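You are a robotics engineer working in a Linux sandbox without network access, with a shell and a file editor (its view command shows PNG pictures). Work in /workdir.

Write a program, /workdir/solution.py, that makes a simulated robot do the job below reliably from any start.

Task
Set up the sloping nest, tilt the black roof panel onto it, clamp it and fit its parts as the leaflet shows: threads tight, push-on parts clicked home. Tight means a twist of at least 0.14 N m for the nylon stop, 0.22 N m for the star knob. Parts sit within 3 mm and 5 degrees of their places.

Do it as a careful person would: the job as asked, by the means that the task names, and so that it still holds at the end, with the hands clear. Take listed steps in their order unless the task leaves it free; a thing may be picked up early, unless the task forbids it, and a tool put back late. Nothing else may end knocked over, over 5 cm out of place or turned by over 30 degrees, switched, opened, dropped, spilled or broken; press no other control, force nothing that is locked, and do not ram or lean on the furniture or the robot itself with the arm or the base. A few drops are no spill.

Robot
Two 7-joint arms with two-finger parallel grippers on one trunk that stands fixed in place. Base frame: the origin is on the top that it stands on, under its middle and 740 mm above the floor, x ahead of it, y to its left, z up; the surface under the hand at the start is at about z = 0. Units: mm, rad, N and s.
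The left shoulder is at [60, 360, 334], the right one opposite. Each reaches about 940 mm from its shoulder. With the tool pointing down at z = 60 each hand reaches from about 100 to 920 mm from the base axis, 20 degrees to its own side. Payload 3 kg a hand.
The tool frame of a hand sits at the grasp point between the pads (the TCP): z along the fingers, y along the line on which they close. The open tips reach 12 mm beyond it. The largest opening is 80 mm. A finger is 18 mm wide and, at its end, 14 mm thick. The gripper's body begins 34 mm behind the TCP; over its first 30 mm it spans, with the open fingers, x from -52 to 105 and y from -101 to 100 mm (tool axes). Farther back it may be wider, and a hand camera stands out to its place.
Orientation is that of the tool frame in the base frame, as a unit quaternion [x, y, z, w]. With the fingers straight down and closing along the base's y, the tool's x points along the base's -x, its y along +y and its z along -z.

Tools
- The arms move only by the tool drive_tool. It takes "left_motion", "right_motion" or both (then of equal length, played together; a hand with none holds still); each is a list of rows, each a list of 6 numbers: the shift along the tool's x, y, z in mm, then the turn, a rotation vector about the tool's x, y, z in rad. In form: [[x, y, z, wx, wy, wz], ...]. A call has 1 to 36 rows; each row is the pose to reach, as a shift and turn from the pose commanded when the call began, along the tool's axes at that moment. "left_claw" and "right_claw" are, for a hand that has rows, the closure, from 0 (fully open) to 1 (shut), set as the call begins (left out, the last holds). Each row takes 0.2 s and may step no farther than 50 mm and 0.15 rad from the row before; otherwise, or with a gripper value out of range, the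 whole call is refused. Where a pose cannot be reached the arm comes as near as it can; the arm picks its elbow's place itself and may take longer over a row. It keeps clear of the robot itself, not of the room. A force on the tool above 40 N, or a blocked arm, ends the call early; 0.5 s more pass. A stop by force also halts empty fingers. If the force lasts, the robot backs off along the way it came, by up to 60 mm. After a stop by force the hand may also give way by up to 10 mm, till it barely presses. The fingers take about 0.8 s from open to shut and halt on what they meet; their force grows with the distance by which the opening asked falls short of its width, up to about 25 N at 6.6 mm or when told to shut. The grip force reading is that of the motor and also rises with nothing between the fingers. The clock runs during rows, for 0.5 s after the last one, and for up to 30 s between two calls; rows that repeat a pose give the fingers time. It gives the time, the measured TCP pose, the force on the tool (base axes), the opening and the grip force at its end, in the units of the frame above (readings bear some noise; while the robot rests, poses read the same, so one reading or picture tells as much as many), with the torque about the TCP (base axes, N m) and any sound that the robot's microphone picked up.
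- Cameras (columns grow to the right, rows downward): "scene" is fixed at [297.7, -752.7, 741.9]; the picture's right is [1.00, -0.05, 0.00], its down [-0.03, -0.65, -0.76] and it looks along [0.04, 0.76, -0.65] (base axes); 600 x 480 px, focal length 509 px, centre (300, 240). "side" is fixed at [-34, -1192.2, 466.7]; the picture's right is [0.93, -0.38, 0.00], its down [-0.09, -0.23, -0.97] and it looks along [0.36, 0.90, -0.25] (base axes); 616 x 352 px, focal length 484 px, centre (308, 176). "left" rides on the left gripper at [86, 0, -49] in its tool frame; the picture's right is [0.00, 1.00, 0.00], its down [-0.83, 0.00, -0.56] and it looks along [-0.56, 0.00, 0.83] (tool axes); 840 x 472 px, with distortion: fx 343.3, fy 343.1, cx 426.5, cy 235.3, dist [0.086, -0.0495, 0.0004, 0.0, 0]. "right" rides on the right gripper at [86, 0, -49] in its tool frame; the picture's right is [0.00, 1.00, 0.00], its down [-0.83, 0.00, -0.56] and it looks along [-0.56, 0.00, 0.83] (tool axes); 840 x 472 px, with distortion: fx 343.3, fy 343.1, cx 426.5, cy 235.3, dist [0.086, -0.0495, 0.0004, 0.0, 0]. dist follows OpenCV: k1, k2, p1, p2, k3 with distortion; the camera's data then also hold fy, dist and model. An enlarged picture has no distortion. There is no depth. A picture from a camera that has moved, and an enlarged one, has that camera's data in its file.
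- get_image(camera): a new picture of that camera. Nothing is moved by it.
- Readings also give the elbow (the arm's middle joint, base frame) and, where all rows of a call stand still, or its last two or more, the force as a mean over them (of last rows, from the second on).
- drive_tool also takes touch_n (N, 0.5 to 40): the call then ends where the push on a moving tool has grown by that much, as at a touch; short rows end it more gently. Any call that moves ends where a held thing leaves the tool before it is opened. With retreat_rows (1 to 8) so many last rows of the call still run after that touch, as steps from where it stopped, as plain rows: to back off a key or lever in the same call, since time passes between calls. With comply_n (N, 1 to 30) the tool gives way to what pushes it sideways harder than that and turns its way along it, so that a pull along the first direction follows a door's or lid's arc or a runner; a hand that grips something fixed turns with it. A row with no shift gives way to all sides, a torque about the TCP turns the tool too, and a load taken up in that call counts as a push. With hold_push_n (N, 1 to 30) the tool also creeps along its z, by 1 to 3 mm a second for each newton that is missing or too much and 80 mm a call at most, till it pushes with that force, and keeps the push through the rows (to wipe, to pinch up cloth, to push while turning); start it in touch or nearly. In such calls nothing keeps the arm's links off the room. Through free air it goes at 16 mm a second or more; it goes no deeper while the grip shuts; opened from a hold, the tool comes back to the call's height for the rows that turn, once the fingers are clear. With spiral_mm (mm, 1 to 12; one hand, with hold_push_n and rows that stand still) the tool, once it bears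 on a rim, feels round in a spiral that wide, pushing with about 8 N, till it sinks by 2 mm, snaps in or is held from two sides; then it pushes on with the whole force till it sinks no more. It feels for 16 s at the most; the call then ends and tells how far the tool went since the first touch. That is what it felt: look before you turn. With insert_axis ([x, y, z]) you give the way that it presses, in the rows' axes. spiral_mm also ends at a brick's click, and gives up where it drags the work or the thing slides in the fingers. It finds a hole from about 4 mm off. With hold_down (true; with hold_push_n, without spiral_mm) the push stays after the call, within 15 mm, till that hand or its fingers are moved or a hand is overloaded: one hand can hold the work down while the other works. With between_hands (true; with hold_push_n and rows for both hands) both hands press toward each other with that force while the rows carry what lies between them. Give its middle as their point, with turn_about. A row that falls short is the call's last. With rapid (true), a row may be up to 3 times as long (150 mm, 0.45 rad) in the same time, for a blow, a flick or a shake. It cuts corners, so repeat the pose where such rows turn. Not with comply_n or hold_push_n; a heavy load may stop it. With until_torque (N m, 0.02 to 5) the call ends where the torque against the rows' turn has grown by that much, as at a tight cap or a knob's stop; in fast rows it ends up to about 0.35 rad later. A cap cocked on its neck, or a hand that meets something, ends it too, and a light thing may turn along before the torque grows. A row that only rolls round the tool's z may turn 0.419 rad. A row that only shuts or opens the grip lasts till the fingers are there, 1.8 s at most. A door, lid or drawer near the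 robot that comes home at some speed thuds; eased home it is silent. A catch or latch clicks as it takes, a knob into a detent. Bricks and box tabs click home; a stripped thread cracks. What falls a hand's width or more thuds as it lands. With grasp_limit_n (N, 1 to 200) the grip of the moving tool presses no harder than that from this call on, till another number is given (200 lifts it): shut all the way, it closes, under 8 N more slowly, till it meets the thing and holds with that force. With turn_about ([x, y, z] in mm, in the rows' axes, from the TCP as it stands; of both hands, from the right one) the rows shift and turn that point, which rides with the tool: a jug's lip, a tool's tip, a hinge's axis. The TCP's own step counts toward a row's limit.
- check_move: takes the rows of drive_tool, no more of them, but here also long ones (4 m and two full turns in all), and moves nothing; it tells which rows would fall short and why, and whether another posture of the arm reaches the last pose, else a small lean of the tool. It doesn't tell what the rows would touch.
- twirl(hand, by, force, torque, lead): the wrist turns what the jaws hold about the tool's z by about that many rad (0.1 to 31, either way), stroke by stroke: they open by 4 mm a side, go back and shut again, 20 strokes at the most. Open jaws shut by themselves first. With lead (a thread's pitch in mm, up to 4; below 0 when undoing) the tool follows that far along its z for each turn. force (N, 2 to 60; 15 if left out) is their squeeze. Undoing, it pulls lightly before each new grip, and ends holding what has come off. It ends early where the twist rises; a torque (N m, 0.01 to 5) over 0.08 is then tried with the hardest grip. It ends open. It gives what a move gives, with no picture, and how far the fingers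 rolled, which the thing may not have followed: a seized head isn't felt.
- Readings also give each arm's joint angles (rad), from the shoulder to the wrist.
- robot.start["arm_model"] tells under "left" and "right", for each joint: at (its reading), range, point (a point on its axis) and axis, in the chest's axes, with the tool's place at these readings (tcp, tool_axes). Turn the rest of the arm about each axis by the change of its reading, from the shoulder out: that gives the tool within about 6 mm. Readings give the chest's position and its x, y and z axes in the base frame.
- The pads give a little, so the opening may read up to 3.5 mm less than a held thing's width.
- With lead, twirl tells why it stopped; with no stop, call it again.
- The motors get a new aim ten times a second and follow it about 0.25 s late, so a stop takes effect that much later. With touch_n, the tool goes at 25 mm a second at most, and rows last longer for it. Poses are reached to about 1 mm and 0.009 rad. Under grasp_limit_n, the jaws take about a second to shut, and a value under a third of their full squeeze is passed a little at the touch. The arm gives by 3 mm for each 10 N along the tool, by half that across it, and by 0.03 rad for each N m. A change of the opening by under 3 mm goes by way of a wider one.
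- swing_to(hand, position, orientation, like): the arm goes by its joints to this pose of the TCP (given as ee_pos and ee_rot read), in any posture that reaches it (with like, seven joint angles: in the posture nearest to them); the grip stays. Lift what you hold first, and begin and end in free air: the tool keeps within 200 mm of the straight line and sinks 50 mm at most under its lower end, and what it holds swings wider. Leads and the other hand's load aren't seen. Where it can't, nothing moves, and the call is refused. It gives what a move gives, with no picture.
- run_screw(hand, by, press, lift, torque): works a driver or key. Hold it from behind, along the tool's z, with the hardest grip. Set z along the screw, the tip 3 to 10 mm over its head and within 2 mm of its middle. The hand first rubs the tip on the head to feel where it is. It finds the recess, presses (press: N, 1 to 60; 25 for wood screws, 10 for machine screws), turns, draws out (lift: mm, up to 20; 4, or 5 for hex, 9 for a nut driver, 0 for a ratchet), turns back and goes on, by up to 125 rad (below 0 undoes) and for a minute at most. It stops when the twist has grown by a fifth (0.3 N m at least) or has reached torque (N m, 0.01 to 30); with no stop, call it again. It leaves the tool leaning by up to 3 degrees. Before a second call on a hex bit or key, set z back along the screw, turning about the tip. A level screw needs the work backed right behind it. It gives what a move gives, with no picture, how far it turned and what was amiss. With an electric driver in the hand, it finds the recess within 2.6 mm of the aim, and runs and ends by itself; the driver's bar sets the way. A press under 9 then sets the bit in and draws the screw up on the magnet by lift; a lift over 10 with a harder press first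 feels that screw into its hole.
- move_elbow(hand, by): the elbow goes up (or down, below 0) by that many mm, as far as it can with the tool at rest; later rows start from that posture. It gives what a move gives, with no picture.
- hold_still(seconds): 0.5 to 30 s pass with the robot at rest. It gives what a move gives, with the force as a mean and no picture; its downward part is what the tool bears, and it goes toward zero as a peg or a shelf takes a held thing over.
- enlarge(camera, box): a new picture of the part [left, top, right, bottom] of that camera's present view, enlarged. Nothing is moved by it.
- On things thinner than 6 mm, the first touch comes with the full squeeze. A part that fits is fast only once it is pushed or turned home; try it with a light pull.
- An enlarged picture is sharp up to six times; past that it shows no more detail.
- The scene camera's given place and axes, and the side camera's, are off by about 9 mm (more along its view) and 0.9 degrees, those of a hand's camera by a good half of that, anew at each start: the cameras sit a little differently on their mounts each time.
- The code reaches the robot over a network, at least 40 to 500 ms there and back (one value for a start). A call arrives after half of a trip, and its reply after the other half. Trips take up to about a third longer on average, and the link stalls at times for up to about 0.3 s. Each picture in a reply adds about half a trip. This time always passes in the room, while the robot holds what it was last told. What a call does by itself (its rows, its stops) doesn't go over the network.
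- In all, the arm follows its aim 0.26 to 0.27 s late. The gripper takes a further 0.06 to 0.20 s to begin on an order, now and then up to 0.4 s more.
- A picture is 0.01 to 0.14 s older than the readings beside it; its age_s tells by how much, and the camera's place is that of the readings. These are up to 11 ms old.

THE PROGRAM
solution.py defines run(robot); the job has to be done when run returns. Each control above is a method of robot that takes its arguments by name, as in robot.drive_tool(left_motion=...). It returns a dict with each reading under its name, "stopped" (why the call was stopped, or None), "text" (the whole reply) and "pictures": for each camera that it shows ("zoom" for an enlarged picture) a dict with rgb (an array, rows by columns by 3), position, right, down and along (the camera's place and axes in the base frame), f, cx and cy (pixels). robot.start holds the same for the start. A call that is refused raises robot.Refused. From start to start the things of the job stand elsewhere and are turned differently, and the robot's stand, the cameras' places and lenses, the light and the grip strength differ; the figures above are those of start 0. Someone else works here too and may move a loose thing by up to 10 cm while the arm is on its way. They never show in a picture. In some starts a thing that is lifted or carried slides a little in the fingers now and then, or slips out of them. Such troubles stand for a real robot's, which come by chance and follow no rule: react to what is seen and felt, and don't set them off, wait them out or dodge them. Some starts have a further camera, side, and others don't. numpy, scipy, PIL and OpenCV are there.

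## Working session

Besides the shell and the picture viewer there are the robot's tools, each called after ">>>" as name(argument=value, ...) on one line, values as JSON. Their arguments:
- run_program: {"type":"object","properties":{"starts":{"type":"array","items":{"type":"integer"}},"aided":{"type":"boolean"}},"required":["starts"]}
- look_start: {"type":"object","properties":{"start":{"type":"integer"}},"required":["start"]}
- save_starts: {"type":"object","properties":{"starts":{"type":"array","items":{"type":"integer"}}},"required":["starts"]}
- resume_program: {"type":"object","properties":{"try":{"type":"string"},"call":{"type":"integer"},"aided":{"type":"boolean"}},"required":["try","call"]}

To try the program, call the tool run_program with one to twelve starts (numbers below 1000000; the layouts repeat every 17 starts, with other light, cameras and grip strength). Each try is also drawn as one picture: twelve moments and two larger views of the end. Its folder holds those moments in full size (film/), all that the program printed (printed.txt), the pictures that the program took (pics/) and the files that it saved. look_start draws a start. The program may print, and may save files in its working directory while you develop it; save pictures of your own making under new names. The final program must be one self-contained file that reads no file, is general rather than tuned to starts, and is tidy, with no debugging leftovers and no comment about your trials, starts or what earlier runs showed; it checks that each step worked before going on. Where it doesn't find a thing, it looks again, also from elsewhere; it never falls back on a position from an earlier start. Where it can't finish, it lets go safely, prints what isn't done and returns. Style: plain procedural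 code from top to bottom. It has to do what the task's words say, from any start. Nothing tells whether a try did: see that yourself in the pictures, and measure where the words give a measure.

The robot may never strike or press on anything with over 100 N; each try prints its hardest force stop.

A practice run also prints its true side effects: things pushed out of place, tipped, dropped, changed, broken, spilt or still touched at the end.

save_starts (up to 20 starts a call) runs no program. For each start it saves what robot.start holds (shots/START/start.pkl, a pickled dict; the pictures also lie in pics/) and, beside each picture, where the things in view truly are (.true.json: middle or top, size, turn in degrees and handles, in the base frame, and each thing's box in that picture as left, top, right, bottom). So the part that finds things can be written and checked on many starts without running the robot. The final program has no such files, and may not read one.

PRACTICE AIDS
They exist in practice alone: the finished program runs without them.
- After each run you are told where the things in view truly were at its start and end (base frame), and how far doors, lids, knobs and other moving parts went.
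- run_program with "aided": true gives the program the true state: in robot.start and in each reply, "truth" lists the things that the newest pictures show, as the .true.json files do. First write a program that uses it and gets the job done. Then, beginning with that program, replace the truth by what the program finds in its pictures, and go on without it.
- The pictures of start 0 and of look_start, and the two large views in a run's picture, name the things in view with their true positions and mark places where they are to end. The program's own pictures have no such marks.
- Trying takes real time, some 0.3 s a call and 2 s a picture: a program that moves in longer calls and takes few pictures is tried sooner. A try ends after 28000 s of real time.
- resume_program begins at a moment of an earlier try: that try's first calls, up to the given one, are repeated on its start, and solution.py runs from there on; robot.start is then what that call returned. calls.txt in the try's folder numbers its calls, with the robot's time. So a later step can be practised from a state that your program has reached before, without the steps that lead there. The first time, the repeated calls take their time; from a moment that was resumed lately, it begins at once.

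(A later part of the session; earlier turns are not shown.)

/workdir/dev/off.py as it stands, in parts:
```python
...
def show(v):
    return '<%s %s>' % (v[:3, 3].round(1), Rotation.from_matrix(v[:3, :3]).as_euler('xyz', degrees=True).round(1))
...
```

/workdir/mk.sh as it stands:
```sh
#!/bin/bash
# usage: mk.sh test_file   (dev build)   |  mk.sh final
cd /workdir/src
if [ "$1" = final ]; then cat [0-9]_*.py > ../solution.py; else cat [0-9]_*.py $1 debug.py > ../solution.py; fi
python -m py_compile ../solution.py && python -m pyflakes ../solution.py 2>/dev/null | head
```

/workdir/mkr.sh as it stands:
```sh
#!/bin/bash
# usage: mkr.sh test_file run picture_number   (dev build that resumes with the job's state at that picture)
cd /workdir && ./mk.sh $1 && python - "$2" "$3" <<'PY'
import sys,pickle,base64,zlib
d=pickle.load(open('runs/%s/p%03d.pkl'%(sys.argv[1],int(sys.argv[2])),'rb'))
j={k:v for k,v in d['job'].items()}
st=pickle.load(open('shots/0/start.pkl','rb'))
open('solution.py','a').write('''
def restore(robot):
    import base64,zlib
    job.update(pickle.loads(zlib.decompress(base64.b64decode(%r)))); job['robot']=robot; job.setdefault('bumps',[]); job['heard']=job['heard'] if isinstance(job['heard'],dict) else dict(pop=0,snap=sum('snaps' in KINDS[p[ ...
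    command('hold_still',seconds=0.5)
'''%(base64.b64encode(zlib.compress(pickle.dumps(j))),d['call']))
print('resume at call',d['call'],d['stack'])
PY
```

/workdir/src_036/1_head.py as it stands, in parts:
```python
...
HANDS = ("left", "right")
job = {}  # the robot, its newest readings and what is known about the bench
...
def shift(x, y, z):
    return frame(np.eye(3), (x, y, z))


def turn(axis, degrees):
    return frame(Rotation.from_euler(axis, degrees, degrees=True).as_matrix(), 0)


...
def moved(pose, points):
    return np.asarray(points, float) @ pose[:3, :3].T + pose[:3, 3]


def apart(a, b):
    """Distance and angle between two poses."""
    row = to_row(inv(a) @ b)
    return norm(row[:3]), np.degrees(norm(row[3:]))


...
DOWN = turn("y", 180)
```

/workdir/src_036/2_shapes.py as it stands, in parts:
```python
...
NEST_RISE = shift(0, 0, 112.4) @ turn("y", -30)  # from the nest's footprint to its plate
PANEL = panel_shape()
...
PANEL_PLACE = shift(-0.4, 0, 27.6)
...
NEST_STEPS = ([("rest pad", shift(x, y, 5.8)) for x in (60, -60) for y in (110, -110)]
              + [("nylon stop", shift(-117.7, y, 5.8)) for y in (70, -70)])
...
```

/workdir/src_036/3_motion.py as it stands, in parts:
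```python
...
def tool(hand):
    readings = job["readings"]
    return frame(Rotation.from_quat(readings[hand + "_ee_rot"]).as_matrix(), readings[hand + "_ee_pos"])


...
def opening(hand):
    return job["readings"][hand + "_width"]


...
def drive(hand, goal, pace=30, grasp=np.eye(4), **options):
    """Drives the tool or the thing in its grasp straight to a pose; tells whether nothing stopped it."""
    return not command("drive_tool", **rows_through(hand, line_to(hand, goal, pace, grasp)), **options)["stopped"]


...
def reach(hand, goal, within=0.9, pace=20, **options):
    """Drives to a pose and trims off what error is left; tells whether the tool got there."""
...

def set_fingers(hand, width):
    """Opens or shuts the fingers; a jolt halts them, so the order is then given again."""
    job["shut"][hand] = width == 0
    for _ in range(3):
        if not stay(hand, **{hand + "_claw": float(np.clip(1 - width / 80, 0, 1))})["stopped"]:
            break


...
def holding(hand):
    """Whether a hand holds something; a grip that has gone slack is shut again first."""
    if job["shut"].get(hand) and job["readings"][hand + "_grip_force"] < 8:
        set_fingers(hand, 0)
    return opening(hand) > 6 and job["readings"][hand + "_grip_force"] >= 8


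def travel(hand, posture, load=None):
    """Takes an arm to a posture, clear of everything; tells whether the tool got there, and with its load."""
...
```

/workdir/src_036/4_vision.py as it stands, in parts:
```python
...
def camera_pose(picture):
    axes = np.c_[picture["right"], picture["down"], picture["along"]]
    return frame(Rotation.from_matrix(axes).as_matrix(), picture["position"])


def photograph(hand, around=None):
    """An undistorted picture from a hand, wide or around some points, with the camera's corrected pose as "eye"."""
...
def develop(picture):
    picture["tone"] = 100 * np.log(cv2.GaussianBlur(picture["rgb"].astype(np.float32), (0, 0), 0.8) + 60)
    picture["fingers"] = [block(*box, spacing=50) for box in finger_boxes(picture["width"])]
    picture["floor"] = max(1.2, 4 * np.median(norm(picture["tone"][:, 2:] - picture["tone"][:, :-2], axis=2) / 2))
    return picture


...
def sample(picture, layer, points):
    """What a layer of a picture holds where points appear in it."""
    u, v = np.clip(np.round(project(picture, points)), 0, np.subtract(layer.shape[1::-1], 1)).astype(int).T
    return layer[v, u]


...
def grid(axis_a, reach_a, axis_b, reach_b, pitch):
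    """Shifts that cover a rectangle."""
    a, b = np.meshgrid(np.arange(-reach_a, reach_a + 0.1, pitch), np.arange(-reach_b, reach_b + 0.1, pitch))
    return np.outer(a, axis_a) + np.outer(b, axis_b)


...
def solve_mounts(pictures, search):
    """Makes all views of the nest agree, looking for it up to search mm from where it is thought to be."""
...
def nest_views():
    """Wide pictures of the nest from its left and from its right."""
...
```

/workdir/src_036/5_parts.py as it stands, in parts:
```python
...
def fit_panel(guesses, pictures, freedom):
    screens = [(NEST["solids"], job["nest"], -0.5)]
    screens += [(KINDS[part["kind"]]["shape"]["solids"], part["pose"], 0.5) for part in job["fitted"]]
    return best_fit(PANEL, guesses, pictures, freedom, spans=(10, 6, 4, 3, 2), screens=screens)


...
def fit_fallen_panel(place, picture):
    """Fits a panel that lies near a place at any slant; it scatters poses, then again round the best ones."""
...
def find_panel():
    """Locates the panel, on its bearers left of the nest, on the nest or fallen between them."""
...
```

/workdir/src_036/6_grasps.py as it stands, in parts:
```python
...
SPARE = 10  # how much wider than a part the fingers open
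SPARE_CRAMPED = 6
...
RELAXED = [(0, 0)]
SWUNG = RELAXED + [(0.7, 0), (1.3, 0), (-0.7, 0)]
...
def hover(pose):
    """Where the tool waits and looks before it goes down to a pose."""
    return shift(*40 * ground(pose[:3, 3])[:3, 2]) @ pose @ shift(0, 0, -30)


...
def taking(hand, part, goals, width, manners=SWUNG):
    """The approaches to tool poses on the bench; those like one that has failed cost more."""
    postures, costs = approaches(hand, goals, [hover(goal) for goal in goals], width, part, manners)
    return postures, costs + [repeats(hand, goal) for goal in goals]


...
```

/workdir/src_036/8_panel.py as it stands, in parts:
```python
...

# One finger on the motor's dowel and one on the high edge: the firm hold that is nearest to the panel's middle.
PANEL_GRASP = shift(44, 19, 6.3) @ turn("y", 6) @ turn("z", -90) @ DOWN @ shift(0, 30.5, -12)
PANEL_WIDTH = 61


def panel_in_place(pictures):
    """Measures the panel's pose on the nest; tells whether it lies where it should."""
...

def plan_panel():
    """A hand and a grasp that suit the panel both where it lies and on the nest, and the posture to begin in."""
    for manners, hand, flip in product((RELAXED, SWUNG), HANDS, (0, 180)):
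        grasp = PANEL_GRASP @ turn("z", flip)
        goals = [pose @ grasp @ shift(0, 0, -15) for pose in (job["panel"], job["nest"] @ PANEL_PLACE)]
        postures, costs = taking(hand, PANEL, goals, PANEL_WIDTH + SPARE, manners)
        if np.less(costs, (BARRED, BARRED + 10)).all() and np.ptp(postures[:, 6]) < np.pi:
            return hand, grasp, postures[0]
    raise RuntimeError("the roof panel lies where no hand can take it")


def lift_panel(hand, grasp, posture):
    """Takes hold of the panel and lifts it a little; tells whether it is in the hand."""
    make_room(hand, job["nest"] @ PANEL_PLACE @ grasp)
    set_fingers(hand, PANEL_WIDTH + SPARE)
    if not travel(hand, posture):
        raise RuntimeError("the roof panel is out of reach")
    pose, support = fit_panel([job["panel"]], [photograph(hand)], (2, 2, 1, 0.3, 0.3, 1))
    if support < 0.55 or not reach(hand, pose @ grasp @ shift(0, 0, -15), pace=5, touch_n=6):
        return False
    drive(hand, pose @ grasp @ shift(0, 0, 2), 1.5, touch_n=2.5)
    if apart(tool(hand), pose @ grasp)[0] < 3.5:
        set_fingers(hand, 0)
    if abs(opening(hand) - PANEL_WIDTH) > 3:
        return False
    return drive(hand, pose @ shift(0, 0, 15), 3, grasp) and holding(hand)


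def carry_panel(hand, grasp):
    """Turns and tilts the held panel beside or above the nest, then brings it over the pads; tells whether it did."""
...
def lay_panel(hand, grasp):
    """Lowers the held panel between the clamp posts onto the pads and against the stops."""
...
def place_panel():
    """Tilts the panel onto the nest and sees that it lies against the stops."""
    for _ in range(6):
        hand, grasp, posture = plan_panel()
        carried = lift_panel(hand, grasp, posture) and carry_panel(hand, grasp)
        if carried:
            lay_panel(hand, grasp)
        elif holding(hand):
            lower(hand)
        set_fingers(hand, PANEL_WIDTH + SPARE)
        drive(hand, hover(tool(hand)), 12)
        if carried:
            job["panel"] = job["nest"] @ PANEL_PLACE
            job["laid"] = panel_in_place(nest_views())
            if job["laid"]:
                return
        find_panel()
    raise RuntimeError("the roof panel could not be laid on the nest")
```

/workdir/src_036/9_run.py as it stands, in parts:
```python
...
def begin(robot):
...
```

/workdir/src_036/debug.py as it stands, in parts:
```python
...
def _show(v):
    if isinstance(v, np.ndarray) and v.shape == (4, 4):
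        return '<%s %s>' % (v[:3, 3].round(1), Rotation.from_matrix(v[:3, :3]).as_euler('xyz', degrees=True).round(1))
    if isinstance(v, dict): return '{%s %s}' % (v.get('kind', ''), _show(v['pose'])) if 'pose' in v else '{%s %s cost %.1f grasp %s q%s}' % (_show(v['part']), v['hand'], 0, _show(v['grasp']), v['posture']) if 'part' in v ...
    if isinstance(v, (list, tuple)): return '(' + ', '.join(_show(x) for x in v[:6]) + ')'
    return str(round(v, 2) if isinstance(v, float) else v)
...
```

View /workdir/v/p449.png

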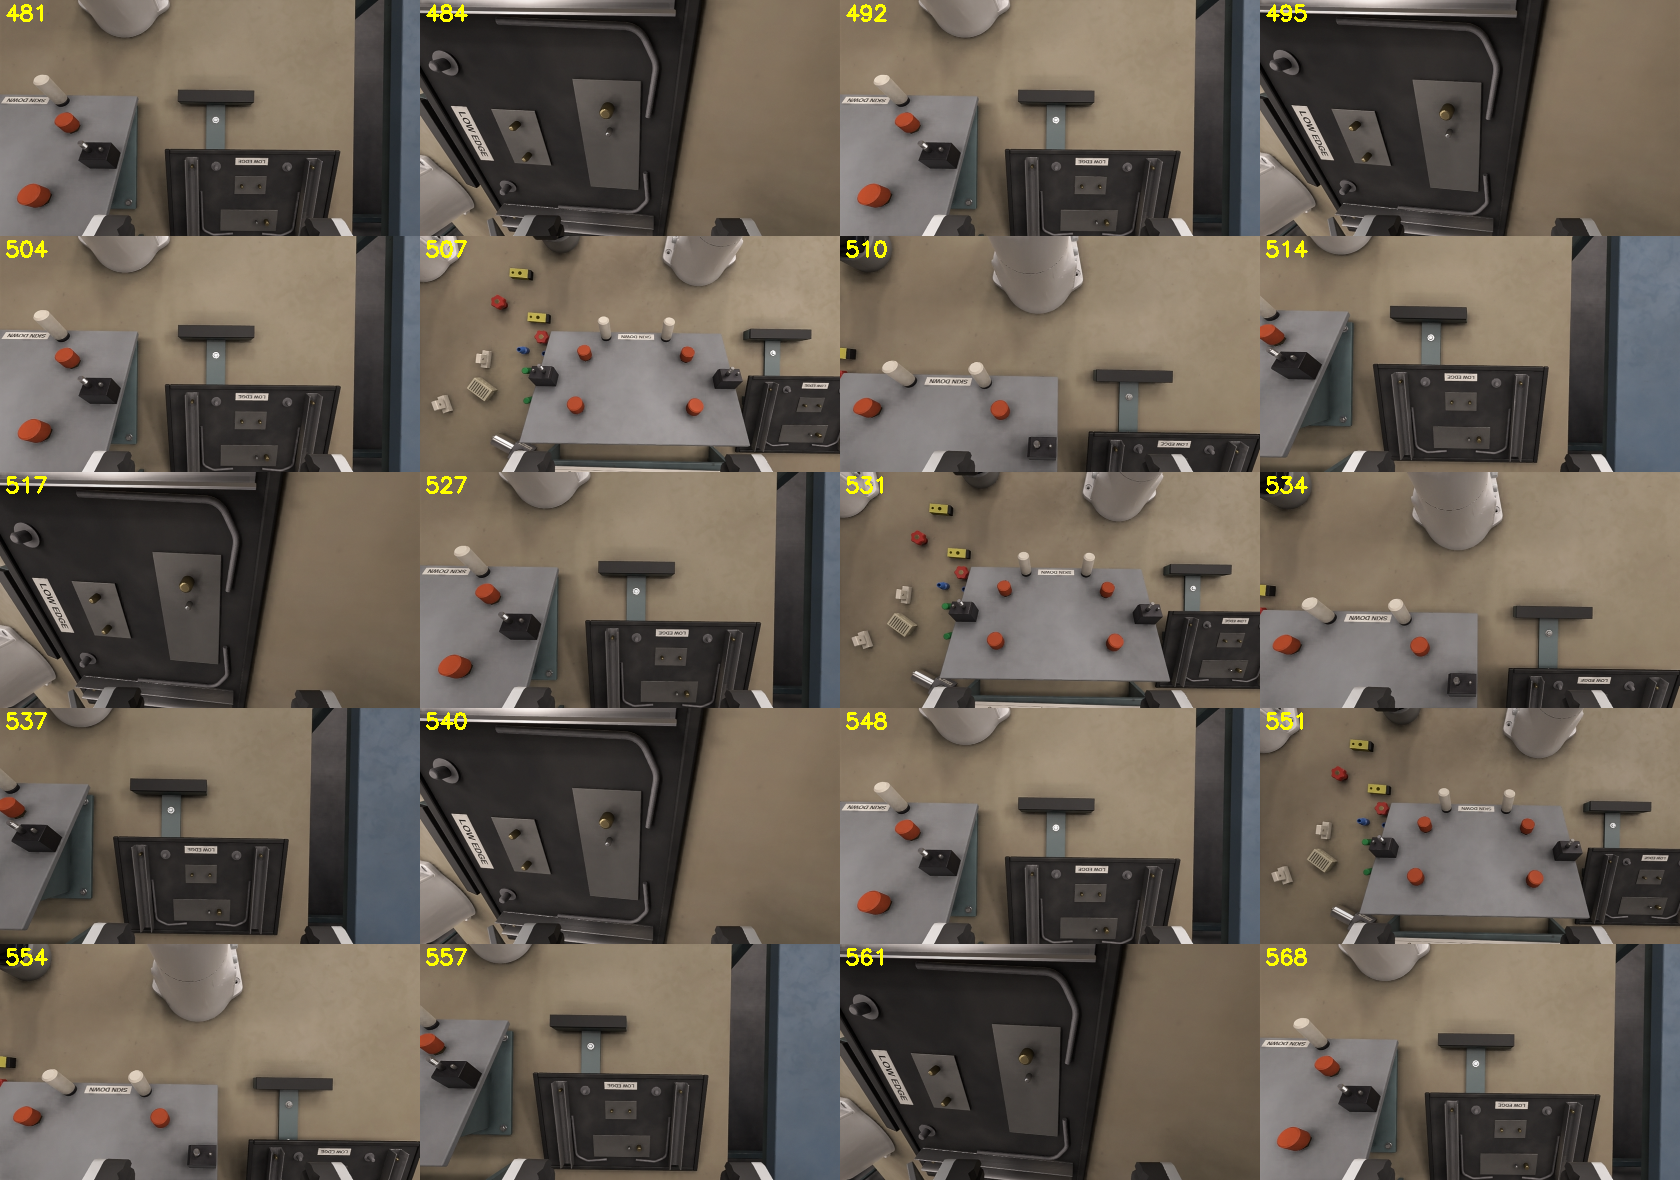

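>>> save_starts(starts=[449])

```text
shots/449: start.pkl, pics/000_scene.true.json, pics/000_right.true.json, pics/000_left.true.json, pics/000_side.true.json
```

```bash
cd /workdir && cp solution.py solution_037.py && ls runs/037_start449/pics | grep json | head -24 | tr '\n' ' '; cat runs/037_start449/pics/$(ls runs/037_start449/pics | grep zoom.json | head -1); cat src/t_all.py; cat src/t_x.py; python dev/fin.py 037
```

```text
000_left.json 000_right.json 000_scene.json 000_side.json 010_zoom.json 016_zoom.json 020_zoom.json 023_zoom.json 027_zoom.json 032_zoom.json 037_zoom.json 048_zoom.json 052_zoom.json 055_zoom.json 059_zoom.json 063_zoom.json 066_zoom.json 071_zoom.json 075_zoom.json 078_zoom.json 082_zoom.json 089_zoom.json 093_zoom.json 100_zoom.json {"position": [299.1, 100.1, 539.5], "right": [-0.0024, 1.0, -0.001], "down": [0.9634, 0.0026, 0.2681], "along": [0.2681, -0.0003, -0.9634], "f": 404.7, "cx": 429.4, "cy": 276.2, "age_s": 0.089}TRACE=['fit_panel','plan_direct','plan_any','plan_strokes','confirm','discover']
TRACE=['plan_strokes','tighten','retighten']
def run(robot):
    restore(robot)
    kind,place=NEST_STEPS[4]; place=job['nest']@place
    print(retighten('left',kind,place) or retighten('right',kind,place))
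    print(height_seen(dict(kind=kind,pose=place), aligned(nest_views())))
037_start440 [np.float64(0.89), np.float64(0.91)]
037_start441 [np.float64(0.93), np.float64(0.93)]
037_start442 [np.float64(0.9), np.float64(0.88)]
037_start443 [np.float64(0.91), np.float64(0.87)]
037_start444 [np.float64(0.89), np.float64(0.89)]
037_start445 [np.float64(0.9), np.float64(0.81)]
037_start446 [np.float64(0.86), np.float64(0.87)]Traceback (most recent call last):
    m, n = a.shape[-2:]
    ^^^^
ValueError: not enough values to unpack (expected 2, got 0)

During handling of the above exception, another exception occurred:

Traceback (most recent call last):
  File "/workdir/dev/fin.py", line 23, in <module>
    ps=setup(d); out=[]
  File "/workdir/dev/fin.py", line 14, in setup
    pose,sup=fit_panel(g,[p],(20,20,20,3,3,3)); p['eye']=P@inv(pose)@p['eye']; p['sup']=sup
                                                           ~~~^^^^^^
numpy.linalg.LinAlgError: 0-dimensional array given. Array must be at least two-dimensional
```

```bash
cd /workdir && sed -i "s|    ps=setup(d); out=\[\]|    if 'is built' not in open(d+'/printed.txt').read(): continue\n    ps=setup(d); out=[]|" dev/fin.py && (python dev/fin.py 037 > v/fin037.txt 2>&1; cp v/a.png v/fin037.png) &
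cd /workdir && cat > dev/t50.py <<'E'
exec(open('/workdir/dev/off.py').read().split("if __name")[0])
import types
R='/workdir/runs/037_start449'
begin(types.SimpleNamespace(start=pickle.load(open('/workdir/shots/449/start.pkl','rb'))))
def load(n,hand,width=80):
    f=R+'/pics/%03d_zoom.json'%n
    j=json.load(open(f)); j['rgb']=cv2.imread(f[:-4]+'png')[:,:,::-1].copy(); j['given']=camera_pose(j); j['eye']=j['given']@job['mount_error'][hand]
    j.update(hand=hand,tool=j['given']@inv(job['mount'][hand]),width=width); return develop(j)
ps=[load(n,'right') for n in (16,20,23,27,32,37)]+[load(n,'left') for n in (48,52,55,59,63,66)]
job['nest']=shift(380,200,0)@NEST_RISE
for s in (36,0): solve_mounts(ps,s)
plate = moved(job["nest"], grid((1, 0, 0), 60, (0, 1, 0), 60, 10))
for hand in HANDS:
    job["grey"][hand] = np.median(np.concatenate([sample(p, p["rgb"], plate) for p in ps if p["hand"] == hand]), 0)
print(show(job['nest']),[show(v) for v in job['mount_error'].values()])
job['bearers']=job['panel']=shift(345,555,35)@turn('z',90)
job['fitted']=[dict(kind=k,pose=job['nest']@p) for k,p in NEST_STEPS]; job['heard']=dict(snap=4,pop=0)
for hand in HANDS:
    p=load(514,hand); pose,s=fit_fallen_panel(shift(380,650,35),p); print(hand,show(pose),s)
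    for n in (484,495,517,540,561):
        q=load(n,hand,71); P,s=fit_panel([pose],[q],(5,5,5,2,2,2)); print('  ',n,show(P),s,'high edge z',moved(P,(105,0,0))[2],'finger corner z',moved(P@PANEL_GRASP,(0,35.5+14,12))[2])
    q=load(466,hand,71)
    for h in (90,-90): P,s=fit_panel([shift(345,555,35)@turn('z',h)],[q],(5,5,5,2,2,2)); print('  first',show(P),s)
d=dict(job={k:v for k,v in job.items() if k not in ('robot','readings')},call=424,stack='x')
os.makedirs('/workdir/runs/x449',exist_ok=True); pickle.dump(d,open('/workdir/runs/x449/p001.pkl','wb'))
E
python dev/t50.py
```

```text
<[380.1 200.  112.4] [  0. -30.  -0.]> ['<[-2.  -4.6  4.4] [-0.2 -0.1 -0.8]>', '<[ 4.8 -3.5 -0.8] [-0.2  0.  -0. ]>']
left <[462.6 622.8  29.2] [ 0.1 15.8  0.2]> 0.8406706247253631
   484 <[462.8 622.4  28.9] [-0.1 16.1  0.2]> 0.7952343095127331 high edge z -0.30790705548679753 finger corner z -7.479730215996717
   495 <[462.6 622.3  28.9] [-0.1 16.1  0.1]> 0.8043310321886599 high edge z -0.2280521933978754 finger corner z -7.395467321985841
   517 <[462.6 622.1  28.9] [-0.1 16.1  0.1]> 0.7991625320085926 high edge z -0.31581153911465876 finger corner z -7.493943446479506
   540 <[462.6 622.3  29. ] [-0.1 16.1  0.2]> 0.7953170283766067 high edge z -0.13946945416652312 finger corner z -7.298350628016216
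   561 <[462.6 622.4  28.9] [-0.1 16.2  0.1]> 0.8064655849588218 high edge z -0.31397032263440394 finger corner z -7.506054126773449
  first <[345.1 554.6  35. ] [-0.1  0.1 90. ]> 0.855874100115061
  first <[344.5 554.3  35.8] [ -0.3   0.2 -89.9]> 0.29563470267436737
right <[463.4 629.3  34.4] [ 0.3 15.8 -0.6]> 0.8500276090831084
   484 <[463.5 629.4  36.4] [ 1.1 14.  -0.2]> 0.2593529417023542 high edge z 11.071913893902636 finger corner z 4.93626666159885
   495 <[463.4 629.3  36.2] [ 1.  14.1 -0.3]> 0.2482100829492484 high edge z 10.615121246147357 finger corner z 4.409868560104762
   517 <[463.4 629.1  36.3] [ 1.  14.  -0.3]> 0.25873689160077334 high edge z 10.812767394301648 finger corner z 4.6426207831848885
   540 <[463.4 629.4  36.4] [ 1.  14.  -0.3]> 0.25671314868005546 high edge z 10.894062781236297 finger corner z 4.723043490173467
   561 <[463.5 629.4  36.3] [ 0.9 14.1 -0.3]> 0.2553425325954723 high edge z 10.709991841871204 finger corner z 4.493404676134773
  first <[344.6 554.8  35.6] [-1.1 -0.6 89.4]> 0.3136930578885519
  first <[344.1 554.7  36.8] [  0.1   1.1 -90.5]> 0.20646069892178426
```

```bash
cd /workdir && cat > src/t_x.py <<'E'
TRACE=['fit_panel']
def run(robot):
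    print(robot.start['text'])
    restore(robot)
    hand='left'
    set_fingers(hand, PANEL_WIDTH + SPARE)
    drive(hand, hover(tool(hand)), 12)
    job['panel']=shift(462.6,622.3,28.9)@turn('y',16.1)
    hand,g0,posture=plan_panel()
    flip=inv(PANEL_GRASP)@g0
    grasp=shift(44, 19, 6.3) @ turn("y", 2) @ turn("z", -90) @ DOWN @ shift(0, 30.5, -12)@flip
    set_fingers(hand, PANEL_WIDTH + 4)
    travel(hand,posture)
    pose, support = fit_panel([job["panel"]], [photograph(hand)], (2, 2, 1, 0.3, 0.3, 1))
    reach(hand, pose @ grasp @ shift(0, 0, -15), 0.6, pace=5, touch_n=6)
    drive(hand, pose @ grasp @ shift(0, 0, 2), 1.5, touch_n=2.5)
    print('touch',_show(inv(pose@grasp)@tool(hand)))
    set_fingers(hand,0)
    print('shut',_show(inv(pose@grasp)@tool(hand)),opening(hand))
    print(_show(fit_panel([pose], [photograph(hand)], (5,5,5,2,2,2))))
    if abs(opening(hand)-PANEL_WIDTH)<3:
        print(drive(hand, pose @ shift(0, 0, 15), 3, grasp), holding(hand), opening(hand))
        e=tool(hand)@inv(grasp); p,s=fit_panel([e], [photograph(hand)], (5,5,5,2,2,2)); print('in hand',_show(inv(e)@p),s)
        c=carry_panel(hand,grasp); print('carried',c)
        if c:
            e=tool(hand)@inv(grasp); p,s=fit_panel([e], [photograph(hand)], (5,5,5,2,2,2)); print('in hand',_show(inv(e)@p),s)
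            lay_panel(hand,grasp); set_fingers(hand, PANEL_WIDTH + SPARE); drive(hand, hover(tool(hand)), 12)
            job["panel"] = job["nest"] @ PANEL_PLACE
            print(panel_in_place(nest_views()))
E
./mkr.sh t_x.py x449 1; cat v/fin037.txt
```

```text
resume at call 424 x
```

>>> resume_program(try="037_start449", call=424)

```text
start 449: the program ran to its end; ended at 1126 s after 12 calls; force stops 0; side effects: tn panel is still touched; picture: runs/039_start449/film.png
truly, at the start (base frame, mm): black roof panel middle [345.0, 555.0, 46.0], turned 0.0 degrees; clamp bar middle [223.0, -51.0, 7.0], turned -94.0 degrees; rail slider middle [332.0, -187.0, 18.0], turned -96.0 degrees; clamp bar middle [110.0, -98.0, 7.0], turned -94.0 degrees; rail slider middle [450.0, -292.0, 18.0], turned -70.0 degrees; rest pad middle [202.0, 413.0, 11.0], turned -83.0 degrees; rest pad middle [174.0, 298.0, 11.0], turned -122.0 degrees; rest pad middle [238.0, 339.0, 11.0], turned -113.0 degrees; rest pad middle [238.0, 182.0, 11.0], turned -57.0 degrees; nylon stop middle [158.0, 96.0, 26.0], turned -61.0 degrees; nylon stop middle [183.0, 29.0, 26.0], turned -57.0 degrees; star knob middle [275.0, -36.0, 15.0], turned -90.0 degrees; rail buffer middle [360.0, -73.0, 17.0], turned -81.0 degrees; drain spout middle [308.0, -87.0, 17.0], turned -57.0 degrees; star knob middle [189.0, -147.0, 15.0], turned -119.0 degrees; rail buffer middle [435.0, -68.0, 17.0], turned -85.0 degrees
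truly, at the end (base frame, mm): black roof panel middle [441.0, 651.0, 43.0], turned -89.0 degrees; clamp bar middle [223.0, -51.0, 7.0], turned -94.0 degrees; rail slider middle [332.0, -187.0, 18.0], turned -96.0 degrees; clamp bar middle [110.0, -98.0, 7.0], turned -94.0 degrees; rail slider middle [450.0, -292.0, 18.0], turned -70.0 degrees; rest pad middle [319.0, 310.0, 97.0], turned -11.0 degrees; rest pad middle [319.0, 90.0, 97.0], turned 63.0 degrees; rest pad middle [423.0, 90.0, 157.0], turned 150.0 degrees; rest pad middle [423.0, 310.0, 157.0], turned -58.0 degrees; nylon stop middle [262.0, 270.0, 81.0], turned -16.0 degrees; nylon stop middle [262.0, 130.0, 81.0], turned 47.0 degrees; star knob middle [275.0, -36.0, 15.0], turned -90.0 degrees; rail buffer middle [360.0, -73.0, 17.0], turned -81.0 degrees; drain spout middle [308.0, -87.0, 17.0], turned -57.0 degrees; star knob middle [189.0, -147.0, 15.0], turned -119.0 degrees; rail buffer middle [435.0, -68.0, 17.0], turned -85.0 degrees
time_s: 1108.5
left_ee_pos: [450.8, 649.1, 263.1]
left_ee_rot: [0.692, 0.692, 0.144, 0.148]
left_contact_force: [-0.7, -0.6, -1.2]
left_wrist_torque: [-0.07, -0.05, 0.0]
left_width: 61.7
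left_grip_force: 0.1
left_joint angles: [-0.658, -0.192, -0.002, 2.576, 0.56, 0.49, -2.693]
left_elbow: [78.6, 372.7, 658.6]
right_ee_pos: [237.7, -947.7, 319.1]
right_ee_rot: [0.245, 0.94, 0.089, 0.218]
right_contact_force: [-0.2, -0.4, -0.5]
right_wrist_torque: [-0.01, 0.03, -0.01]
right_width: 36.3
right_grip_force: 0.1
right_joint angles: [0.632, -0.529, -1.869, 1.901, -0.038, 1.0, -0.77]
right_elbow: [-39.4, -532.2, 595.4]
left joints allow a turn about the tool's z of: [1.047, -4.887]
chest position: [0.1, 0.1, 334.0]
chest axes: [[1.0, 0.0, 0.0], [0.0, 1.0, 0.0], [0.0, 0.0, 1.0]]
touch <[  0.4  -0.1 -15.2] [-0.3  0.   0. ]>
shut <[ -0.3  -0.  -14.5] [-0.6 -0.1 -0.1]> 9.1
(<[461.2 623.5  28.4] [-0.9 16.8 -1.3]>, 0.14)
```

```bash
cd /workdir && sed -i "s|    job\['panel'\]=shift(462.6,622.3,28.9)@turn('y',16.1)|    find_panel(); print(_show(job['panel']))|" src/t_x.py && ./mkr.sh t_x.py x449 1; cat v/fin037.txt
```

```text
resume at call 424 x
037_start440 [np.float64(0.89), np.float64(0.91)]
037_start441 [np.float64(0.93), np.float64(0.93)]
037_start442 [np.float64(0.9), np.float64(0.88)]
037_start443 [np.float64(0.91), np.float64(0.87)]
037_start444 [np.float64(0.89), np.float64(0.89)]
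037_start445 [np.float64(0.9), np.float64(0.81)]
037_start446 [np.float64(0.86), np.float64(0.87)]
037_start450 [np.float64(0.89), np.float64(0.92)]
037_start452 [np.float64(0.93), np.float64(0.94)]
037_start454 [np.float64(0.87), np.float64(0.89)]
037_start456 [np.float64(0.92), np.float64(0.89)]
```

>>> resume_program(try="037_start449", call=424)

```text
start 449: the program ran to its end; ended at 1177 s after 34 calls; force stops 0; side effects: none; picture: runs/040_start449/film.png
truly, at the start (base frame, mm): black roof panel middle [345.0, 555.0, 46.0], turned 0.0 degrees; clamp bar middle [223.0, -51.0, 7.0], turned -94.0 degrees; rail slider middle [332.0, -187.0, 18.0], turned -96.0 degrees; clamp bar middle [110.0, -98.0, 7.0], turned -94.0 degrees; rail slider middle [450.0, -292.0, 18.0], turned -70.0 degrees; rest pad middle [202.0, 413.0, 11.0], turned -83.0 degrees; rest pad middle [174.0, 298.0, 11.0], turned -122.0 degrees; rest pad middle [238.0, 339.0, 11.0], turned -113.0 degrees; rest pad middle [238.0, 182.0, 11.0], turned -57.0 degrees; nylon stop middle [158.0, 96.0, 26.0], turned -61.0 degrees; nylon stop middle [183.0, 29.0, 26.0], turned -57.0 degrees; star knob middle [275.0, -36.0, 15.0], turned -90.0 degrees; rail buffer middle [360.0, -73.0, 17.0], turned -81.0 degrees; drain spout middle [308.0, -87.0, 17.0], turned -57.0 degrees; star knob middle [189.0, -147.0, 15.0], turned -119.0 degrees; rail buffer middle [435.0, -68.0, 17.0], turned -85.0 degrees
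truly, at the end (base frame, mm): black roof panel middle [361.0, 200.0, 145.0], turned -90.0 degrees; clamp bar middle [223.0, -51.0, 7.0], turned -94.0 degrees; rail slider middle [332.0, -187.0, 18.0], turned -96.0 degrees; clamp bar middle [110.0, -98.0, 7.0], turned -94.0 degrees; rail slider middle [450.0, -292.0, 18.0], turned -70.0 degrees; rest pad middle [319.0, 310.0, 97.0], turned -11.0 degrees; rest pad middle [319.0, 90.0, 97.0], turned 63.0 degrees; rest pad middle [423.0, 90.0, 157.0], turned 150.0 degrees; rest pad middle [423.0, 310.0, 157.0], turned -58.0 degrees; nylon stop middle [262.0, 270.0, 81.0], turned -16.0 degrees; nylon stop middle [262.0, 130.0, 81.0], turned 47.0 degrees; star knob middle [275.0, -36.0, 15.0], turned -90.0 degrees; rail buffer middle [360.0, -73.0, 17.0], turned -81.0 degrees; drain spout middle [308.0, -87.0, 17.0], turned -57.0 degrees; star knob middle [189.0, -147.0, 15.0], turned -119.0 degrees; rail buffer middle [435.0, -68.0, 17.0], turned -85.0 degrees
time_s: 1108.5
left_ee_pos: [451.0, 649.0, 262.7]
left_ee_rot: [0.693, 0.691, 0.145, 0.148]
left_contact_force: [-0.1, -0.4, -5.7]
left_wrist_torque: [0.04, -0.34, -0.02]
left_width: 61.1
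left_grip_force: 40.2
left_joint angles: [-0.656, -0.192, -0.002, 2.578, 0.565, 0.489, -2.698]
left_elbow: [78.6, 372.7, 658.6]
right_ee_pos: [237.7, -947.7, 319.2]
right_ee_rot: [0.245, 0.94, 0.089, 0.218]
right_contact_force: [-0.2, -0.4, -0.5]
right_wrist_torque: [-0.01, 0.03, -0.01]
right_width: 36.3
right_grip_force: 0.1
right_joint angles: [0.632, -0.529, -1.869, 1.901, -0.038, 1.0, -0.77]
right_elbow: [-39.4, -532.2, 595.4]
left joints allow a turn about the tool's z of: [1.047, -4.887]
chest position: [0.1, 0.1, 334.0]
chest axes: [[1.0, 0.0, -0.0001], [0.0, 1.0, -0.0001], [0.0001, 0.0001, 1.0]]
<[464.5 634.2  28.9] [-0.2 15.2 -0.6]>
touch <[ 0.3  0.1 -1. ] [-0.4 -0.3 -0.2]>
shut <[ 0.3  0.2 -1. ] [-0.4 -0.3 -0.2]> 60.4
(<[464.2 633.9  28.7] [ 0.1 16.4 -0.6]>, 0.79)
True True 60.4
in hand <[-0.3  0.3 -0.1] [ 0.   0.3 -0.2]> 0.8479670525848332
carried True
in hand <[ 0.1  0.3 -0.6] [1.  0.5 0.2]> 0.7570487433325325
True
```

View /workdir/v/fin037.png

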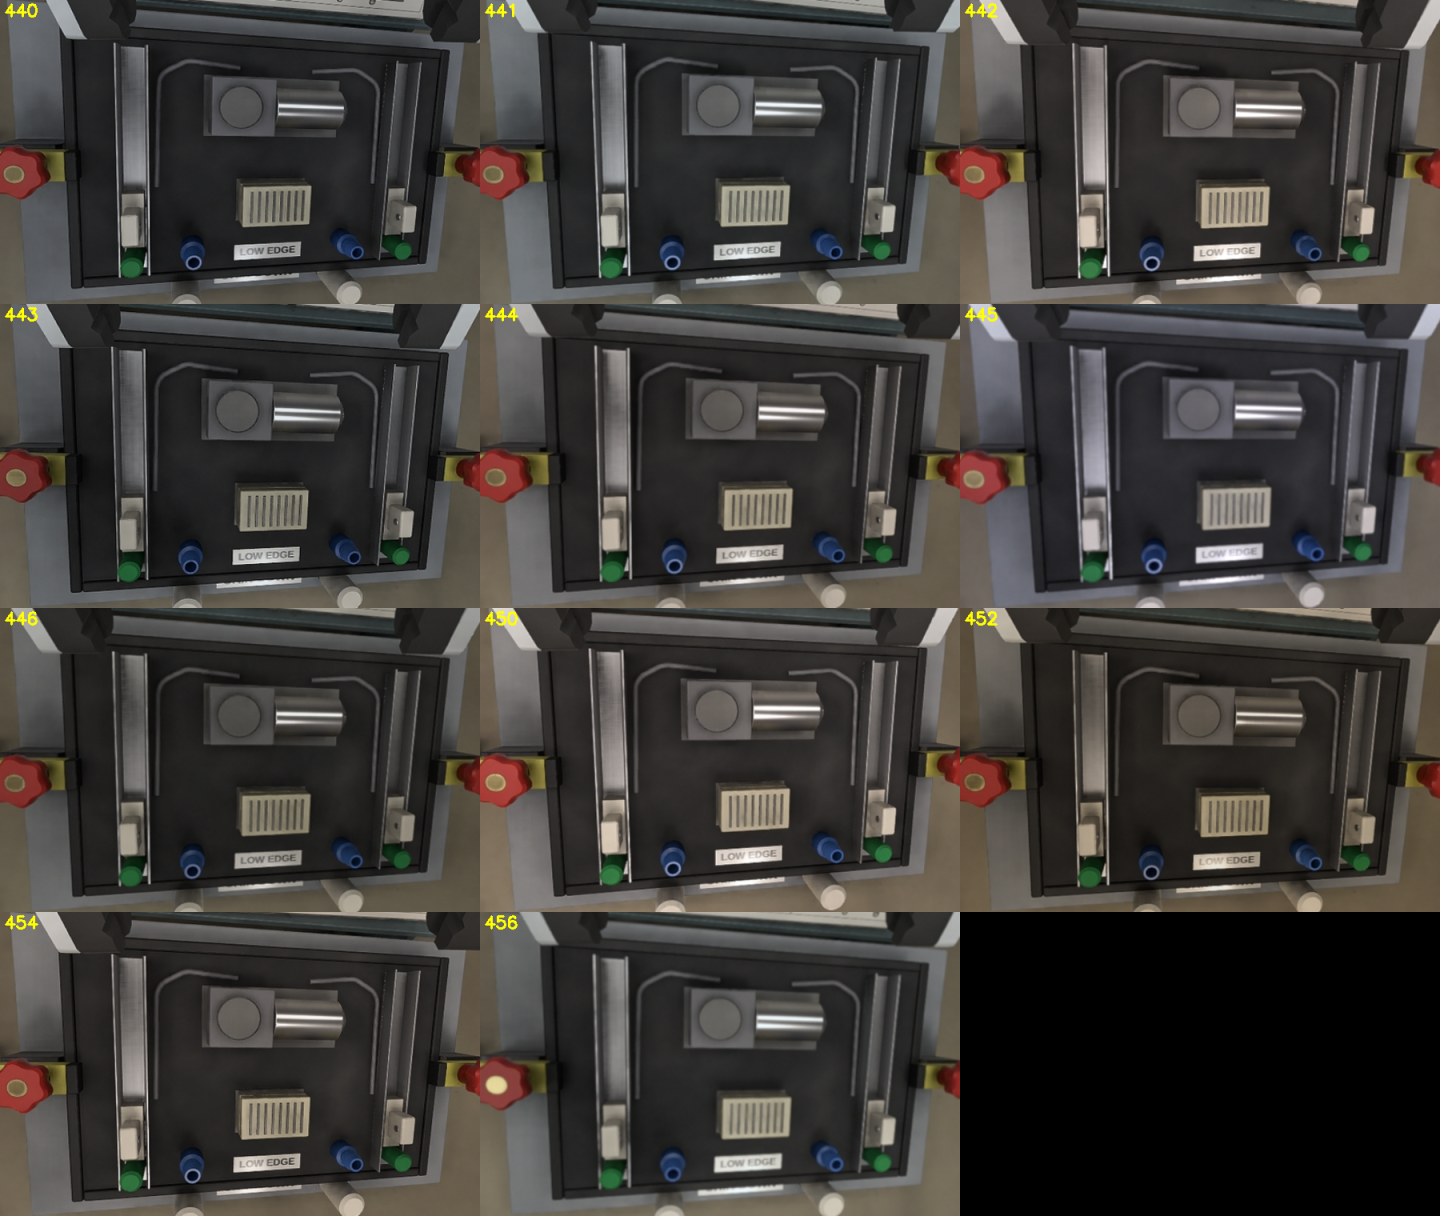

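```bash
cd /workdir && python - <<'E'
f='src/8_panel.py'; s=open(f).read()
def sub(a,b):
    global s
    assert s.count(a)==1,(a,s.count(a)); s=s.replace(a,b)
sub('''# One finger on the motor's dowel and one on the high edge: the firm hold that is nearest to the panel's middle.
PANEL_GRASP = shift(44, 19, 6.3) @ turn("y", 6) @ turn("z", -90) @ DOWN @ shift(0, 30.5, -12)
PANEL_WIDTH = 61
''','''PANEL_WIDTH = 61  # from the motor's dowel to the high edge: the firm hold that is nearest to the panel's middle
''')
sub('''def plan_panel():
    """A hand and a grasp that suit the panel both where it lies and on the nest, and the posture to begin in."""
    for manners, hand, flip in product((RELAXED, SWUNG), HANDS, (0, 180)):
        grasp = PANEL_GRASP @ turn("z", flip)
''','''def panel_hold():
    """The tool's pose on the panel and its opening, with the outer finger as far down the edge as the bench allows."""
    for dip, spare in ((6, SPARE), (4, SPARE_CRAMPED), (2, 4)):
        hold = shift(44, 19, 6.3) @ turn("y", dip) @ turn("z", -90) @ DOWN @ shift(0, PANEL_WIDTH / 2, -12)
        fingertip = [(x, (PANEL_WIDTH + spare) / 2 + 14, 12) for x in (-9, 9)]
        if moved(job["panel"] @ hold, fingertip)[:, 2].min() > 0:
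            break
    return hold, PANEL_WIDTH + spare


def plan_panel(hold, width):
    """A hand and a grasp that suit the panel both where it lies and on the nest, and the posture to begin in."""
    for manners, hand, flip in product((RELAXED, SWUNG), HANDS, (0, 180)):
        grasp = hold @ turn("z", flip)
''')
sub("taking(hand, PANEL, goals, PANEL_WIDTH + SPARE, manners)","taking(hand, PANEL, goals, width, manners)")
sub("def lift_panel(hand, grasp, posture):","def lift_panel(hand, grasp, width, posture):")
sub('''    set_fingers(hand, PANEL_WIDTH + SPARE)
    if not travel''','''    set_fingers(hand, width)
    if not travel''')
sub('''        hand, grasp, posture = plan_panel()
        carried = lift_panel(hand, grasp, posture) and''','''        hold, width = panel_hold()
        hand, grasp, posture = plan_panel(hold, width)
        carried = lift_panel(hand, grasp, width, posture) and''')
open(f,'w').write(s)
E
grep -n PANEL_GRASP src/[0-9]*.py
cat > src/t_x.py <<'E'
TRACE=['fit_panel','panel_hold','lift_panel','carry_panel']
def put(hand,grasp,target):
    nest=job['nest']
    for pose,pace in ((nest@shift(60,430,80),14),(shift(0,0,70)@target,14),(shift(0,0,12)@target,8)): drive(hand,pose,pace,grasp)
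    drive(hand,shift(0,0,-5)@target,2,grasp,touch_n=4)
    set_fingers(hand, PANEL_WIDTH + SPARE); drive(hand, hover(tool(hand)), 12)
def run(robot):
    restore(robot)
    hand='left'; nest=job['nest']
    hold,w=panel_hold(); grasp=min((hold@turn('z',f) for f in (0,180)),key=lambda g:apart(tool(hand),nest@shift(60,430,80)@g)[1])
    print('holding',holding(hand))
    for k,target in enumerate((shift(452,610,35)@turn('y',10), shift(470,600,33)@turn('y',8)@turn('z',20), shift(505,620,28)@turn('y',7))):
        if k:
            job['laid']=False; hold,w=panel_hold(); hand,grasp,posture=plan_panel(hold,w)
            if lift_panel(hand,grasp,w,posture):
                drive(hand,nest@shift(6,0,72),8,grasp); drive(hand,nest@shift(60,0,80),10,grasp)
        if holding(hand): put(hand,grasp,target)
        else: set_fingers(hand, PANEL_WIDTH + SPARE); drive(hand, hover(tool(hand)), 12)
        find_panel(); print(_show(job['panel']),panel_hold()[1])
        place_panel(); print('laid',_show(job['panel']),job['readings']['time_s'])
E
./mkr.sh t_x.py x449 1
```

```text
resume at call 424 x
```

>>> resume_program(try="037_start449", call=424)

```text
start 449: the program crashed; ended at 1256 s after 64 calls; force stops 0; side effects: none; picture: runs/041_start449/film.png
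truly, at the start (base frame, mm): black roof panel middle [345.0, 555.0, 46.0], turned 0.0 degrees; clamp bar middle [223.0, -51.0, 7.0], turned -94.0 degrees; rail slider middle [332.0, -187.0, 18.0], turned -96.0 degrees; clamp bar middle [110.0, -98.0, 7.0], turned -94.0 degrees; rail slider middle [450.0, -292.0, 18.0], turned -70.0 degrees; rest pad middle [202.0, 413.0, 11.0], turned -83.0 degrees; rest pad middle [174.0, 298.0, 11.0], turned -122.0 degrees; rest pad middle [238.0, 339.0, 11.0], turned -113.0 degrees; rest pad middle [238.0, 182.0, 11.0], turned -57.0 degrees; nylon stop middle [158.0, 96.0, 26.0], turned -61.0 degrees; nylon stop middle [183.0, 29.0, 26.0], turned -57.0 degrees; star knob middle [275.0, -36.0, 15.0], turned -90.0 degrees; rail buffer middle [360.0, -73.0, 17.0], turned -81.0 degrees; drain spout middle [308.0, -87.0, 17.0], turned -57.0 degrees; star knob middle [189.0, -147.0, 15.0], turned -119.0 degrees; rail buffer middle [435.0, -68.0, 17.0], turned -85.0 degrees
truly, at the end (base frame, mm): black roof panel middle [310.0, 584.0, 38.0], turned -90.0 degrees; clamp bar middle [223.0, -51.0, 7.0], turned -94.0 degrees; rail slider middle [332.0, -187.0, 18.0], turned -96.0 degrees; clamp bar middle [110.0, -98.0, 7.0], turned -94.0 degrees; rail slider middle [450.0, -292.0, 18.0], turned -70.0 degrees; rest pad middle [319.0, 310.0, 97.0], turned -11.0 degrees; rest pad middle [319.0, 90.0, 97.0], turned 63.0 degrees; rest pad middle [423.0, 90.0, 157.0], turned 150.0 degrees; rest pad middle [423.0, 310.0, 157.0], turned -58.0 degrees; nylon stop middle [262.0, 270.0, 81.0], turned -16.0 degrees; nylon stop middle [262.0, 130.0, 81.0], turned 47.0 degrees; star knob middle [275.0, -36.0, 15.0], turned -90.0 degrees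; rail buffer middle [360.0, -73.0, 17.0], turned -81.0 degrees; drain spout middle [308.0, -87.0, 17.0], turned -57.0 degrees; star knob middle [189.0, -147.0, 15.0], turned -119.0 degrees; rail buffer middle [435.0, -68.0, 17.0], turned -85.0 degrees
holding True
<[452.3 609.   31.8] [ 0.1 17.   0.4]> 65
laid <[366.1 200.9 136.3] [  0.2 -29.9  -0.2]> 1199.2
<[307.7 583.9  27.8] [-0.1 11.5 -0.3]> 71
Traceback (most recent call last):
  File "solution.py", line 1956, in run
    place_panel(); print('laid',_show(job['panel']),job['readings']['time_s'])
    ~~~~~~~~~~~^^
  File "solution.py", line 1859, in place_panel
    hand, grasp, posture = plan_panel(hold, width)
                           ~~~~~~~~~~^^^^^^^^^^^^^
  File "solution.py", line 1810, in plan_panel
    raise RuntimeError("the roof panel lies where no hand can take it")
RuntimeError: the roof panel lies where no hand can take it
```

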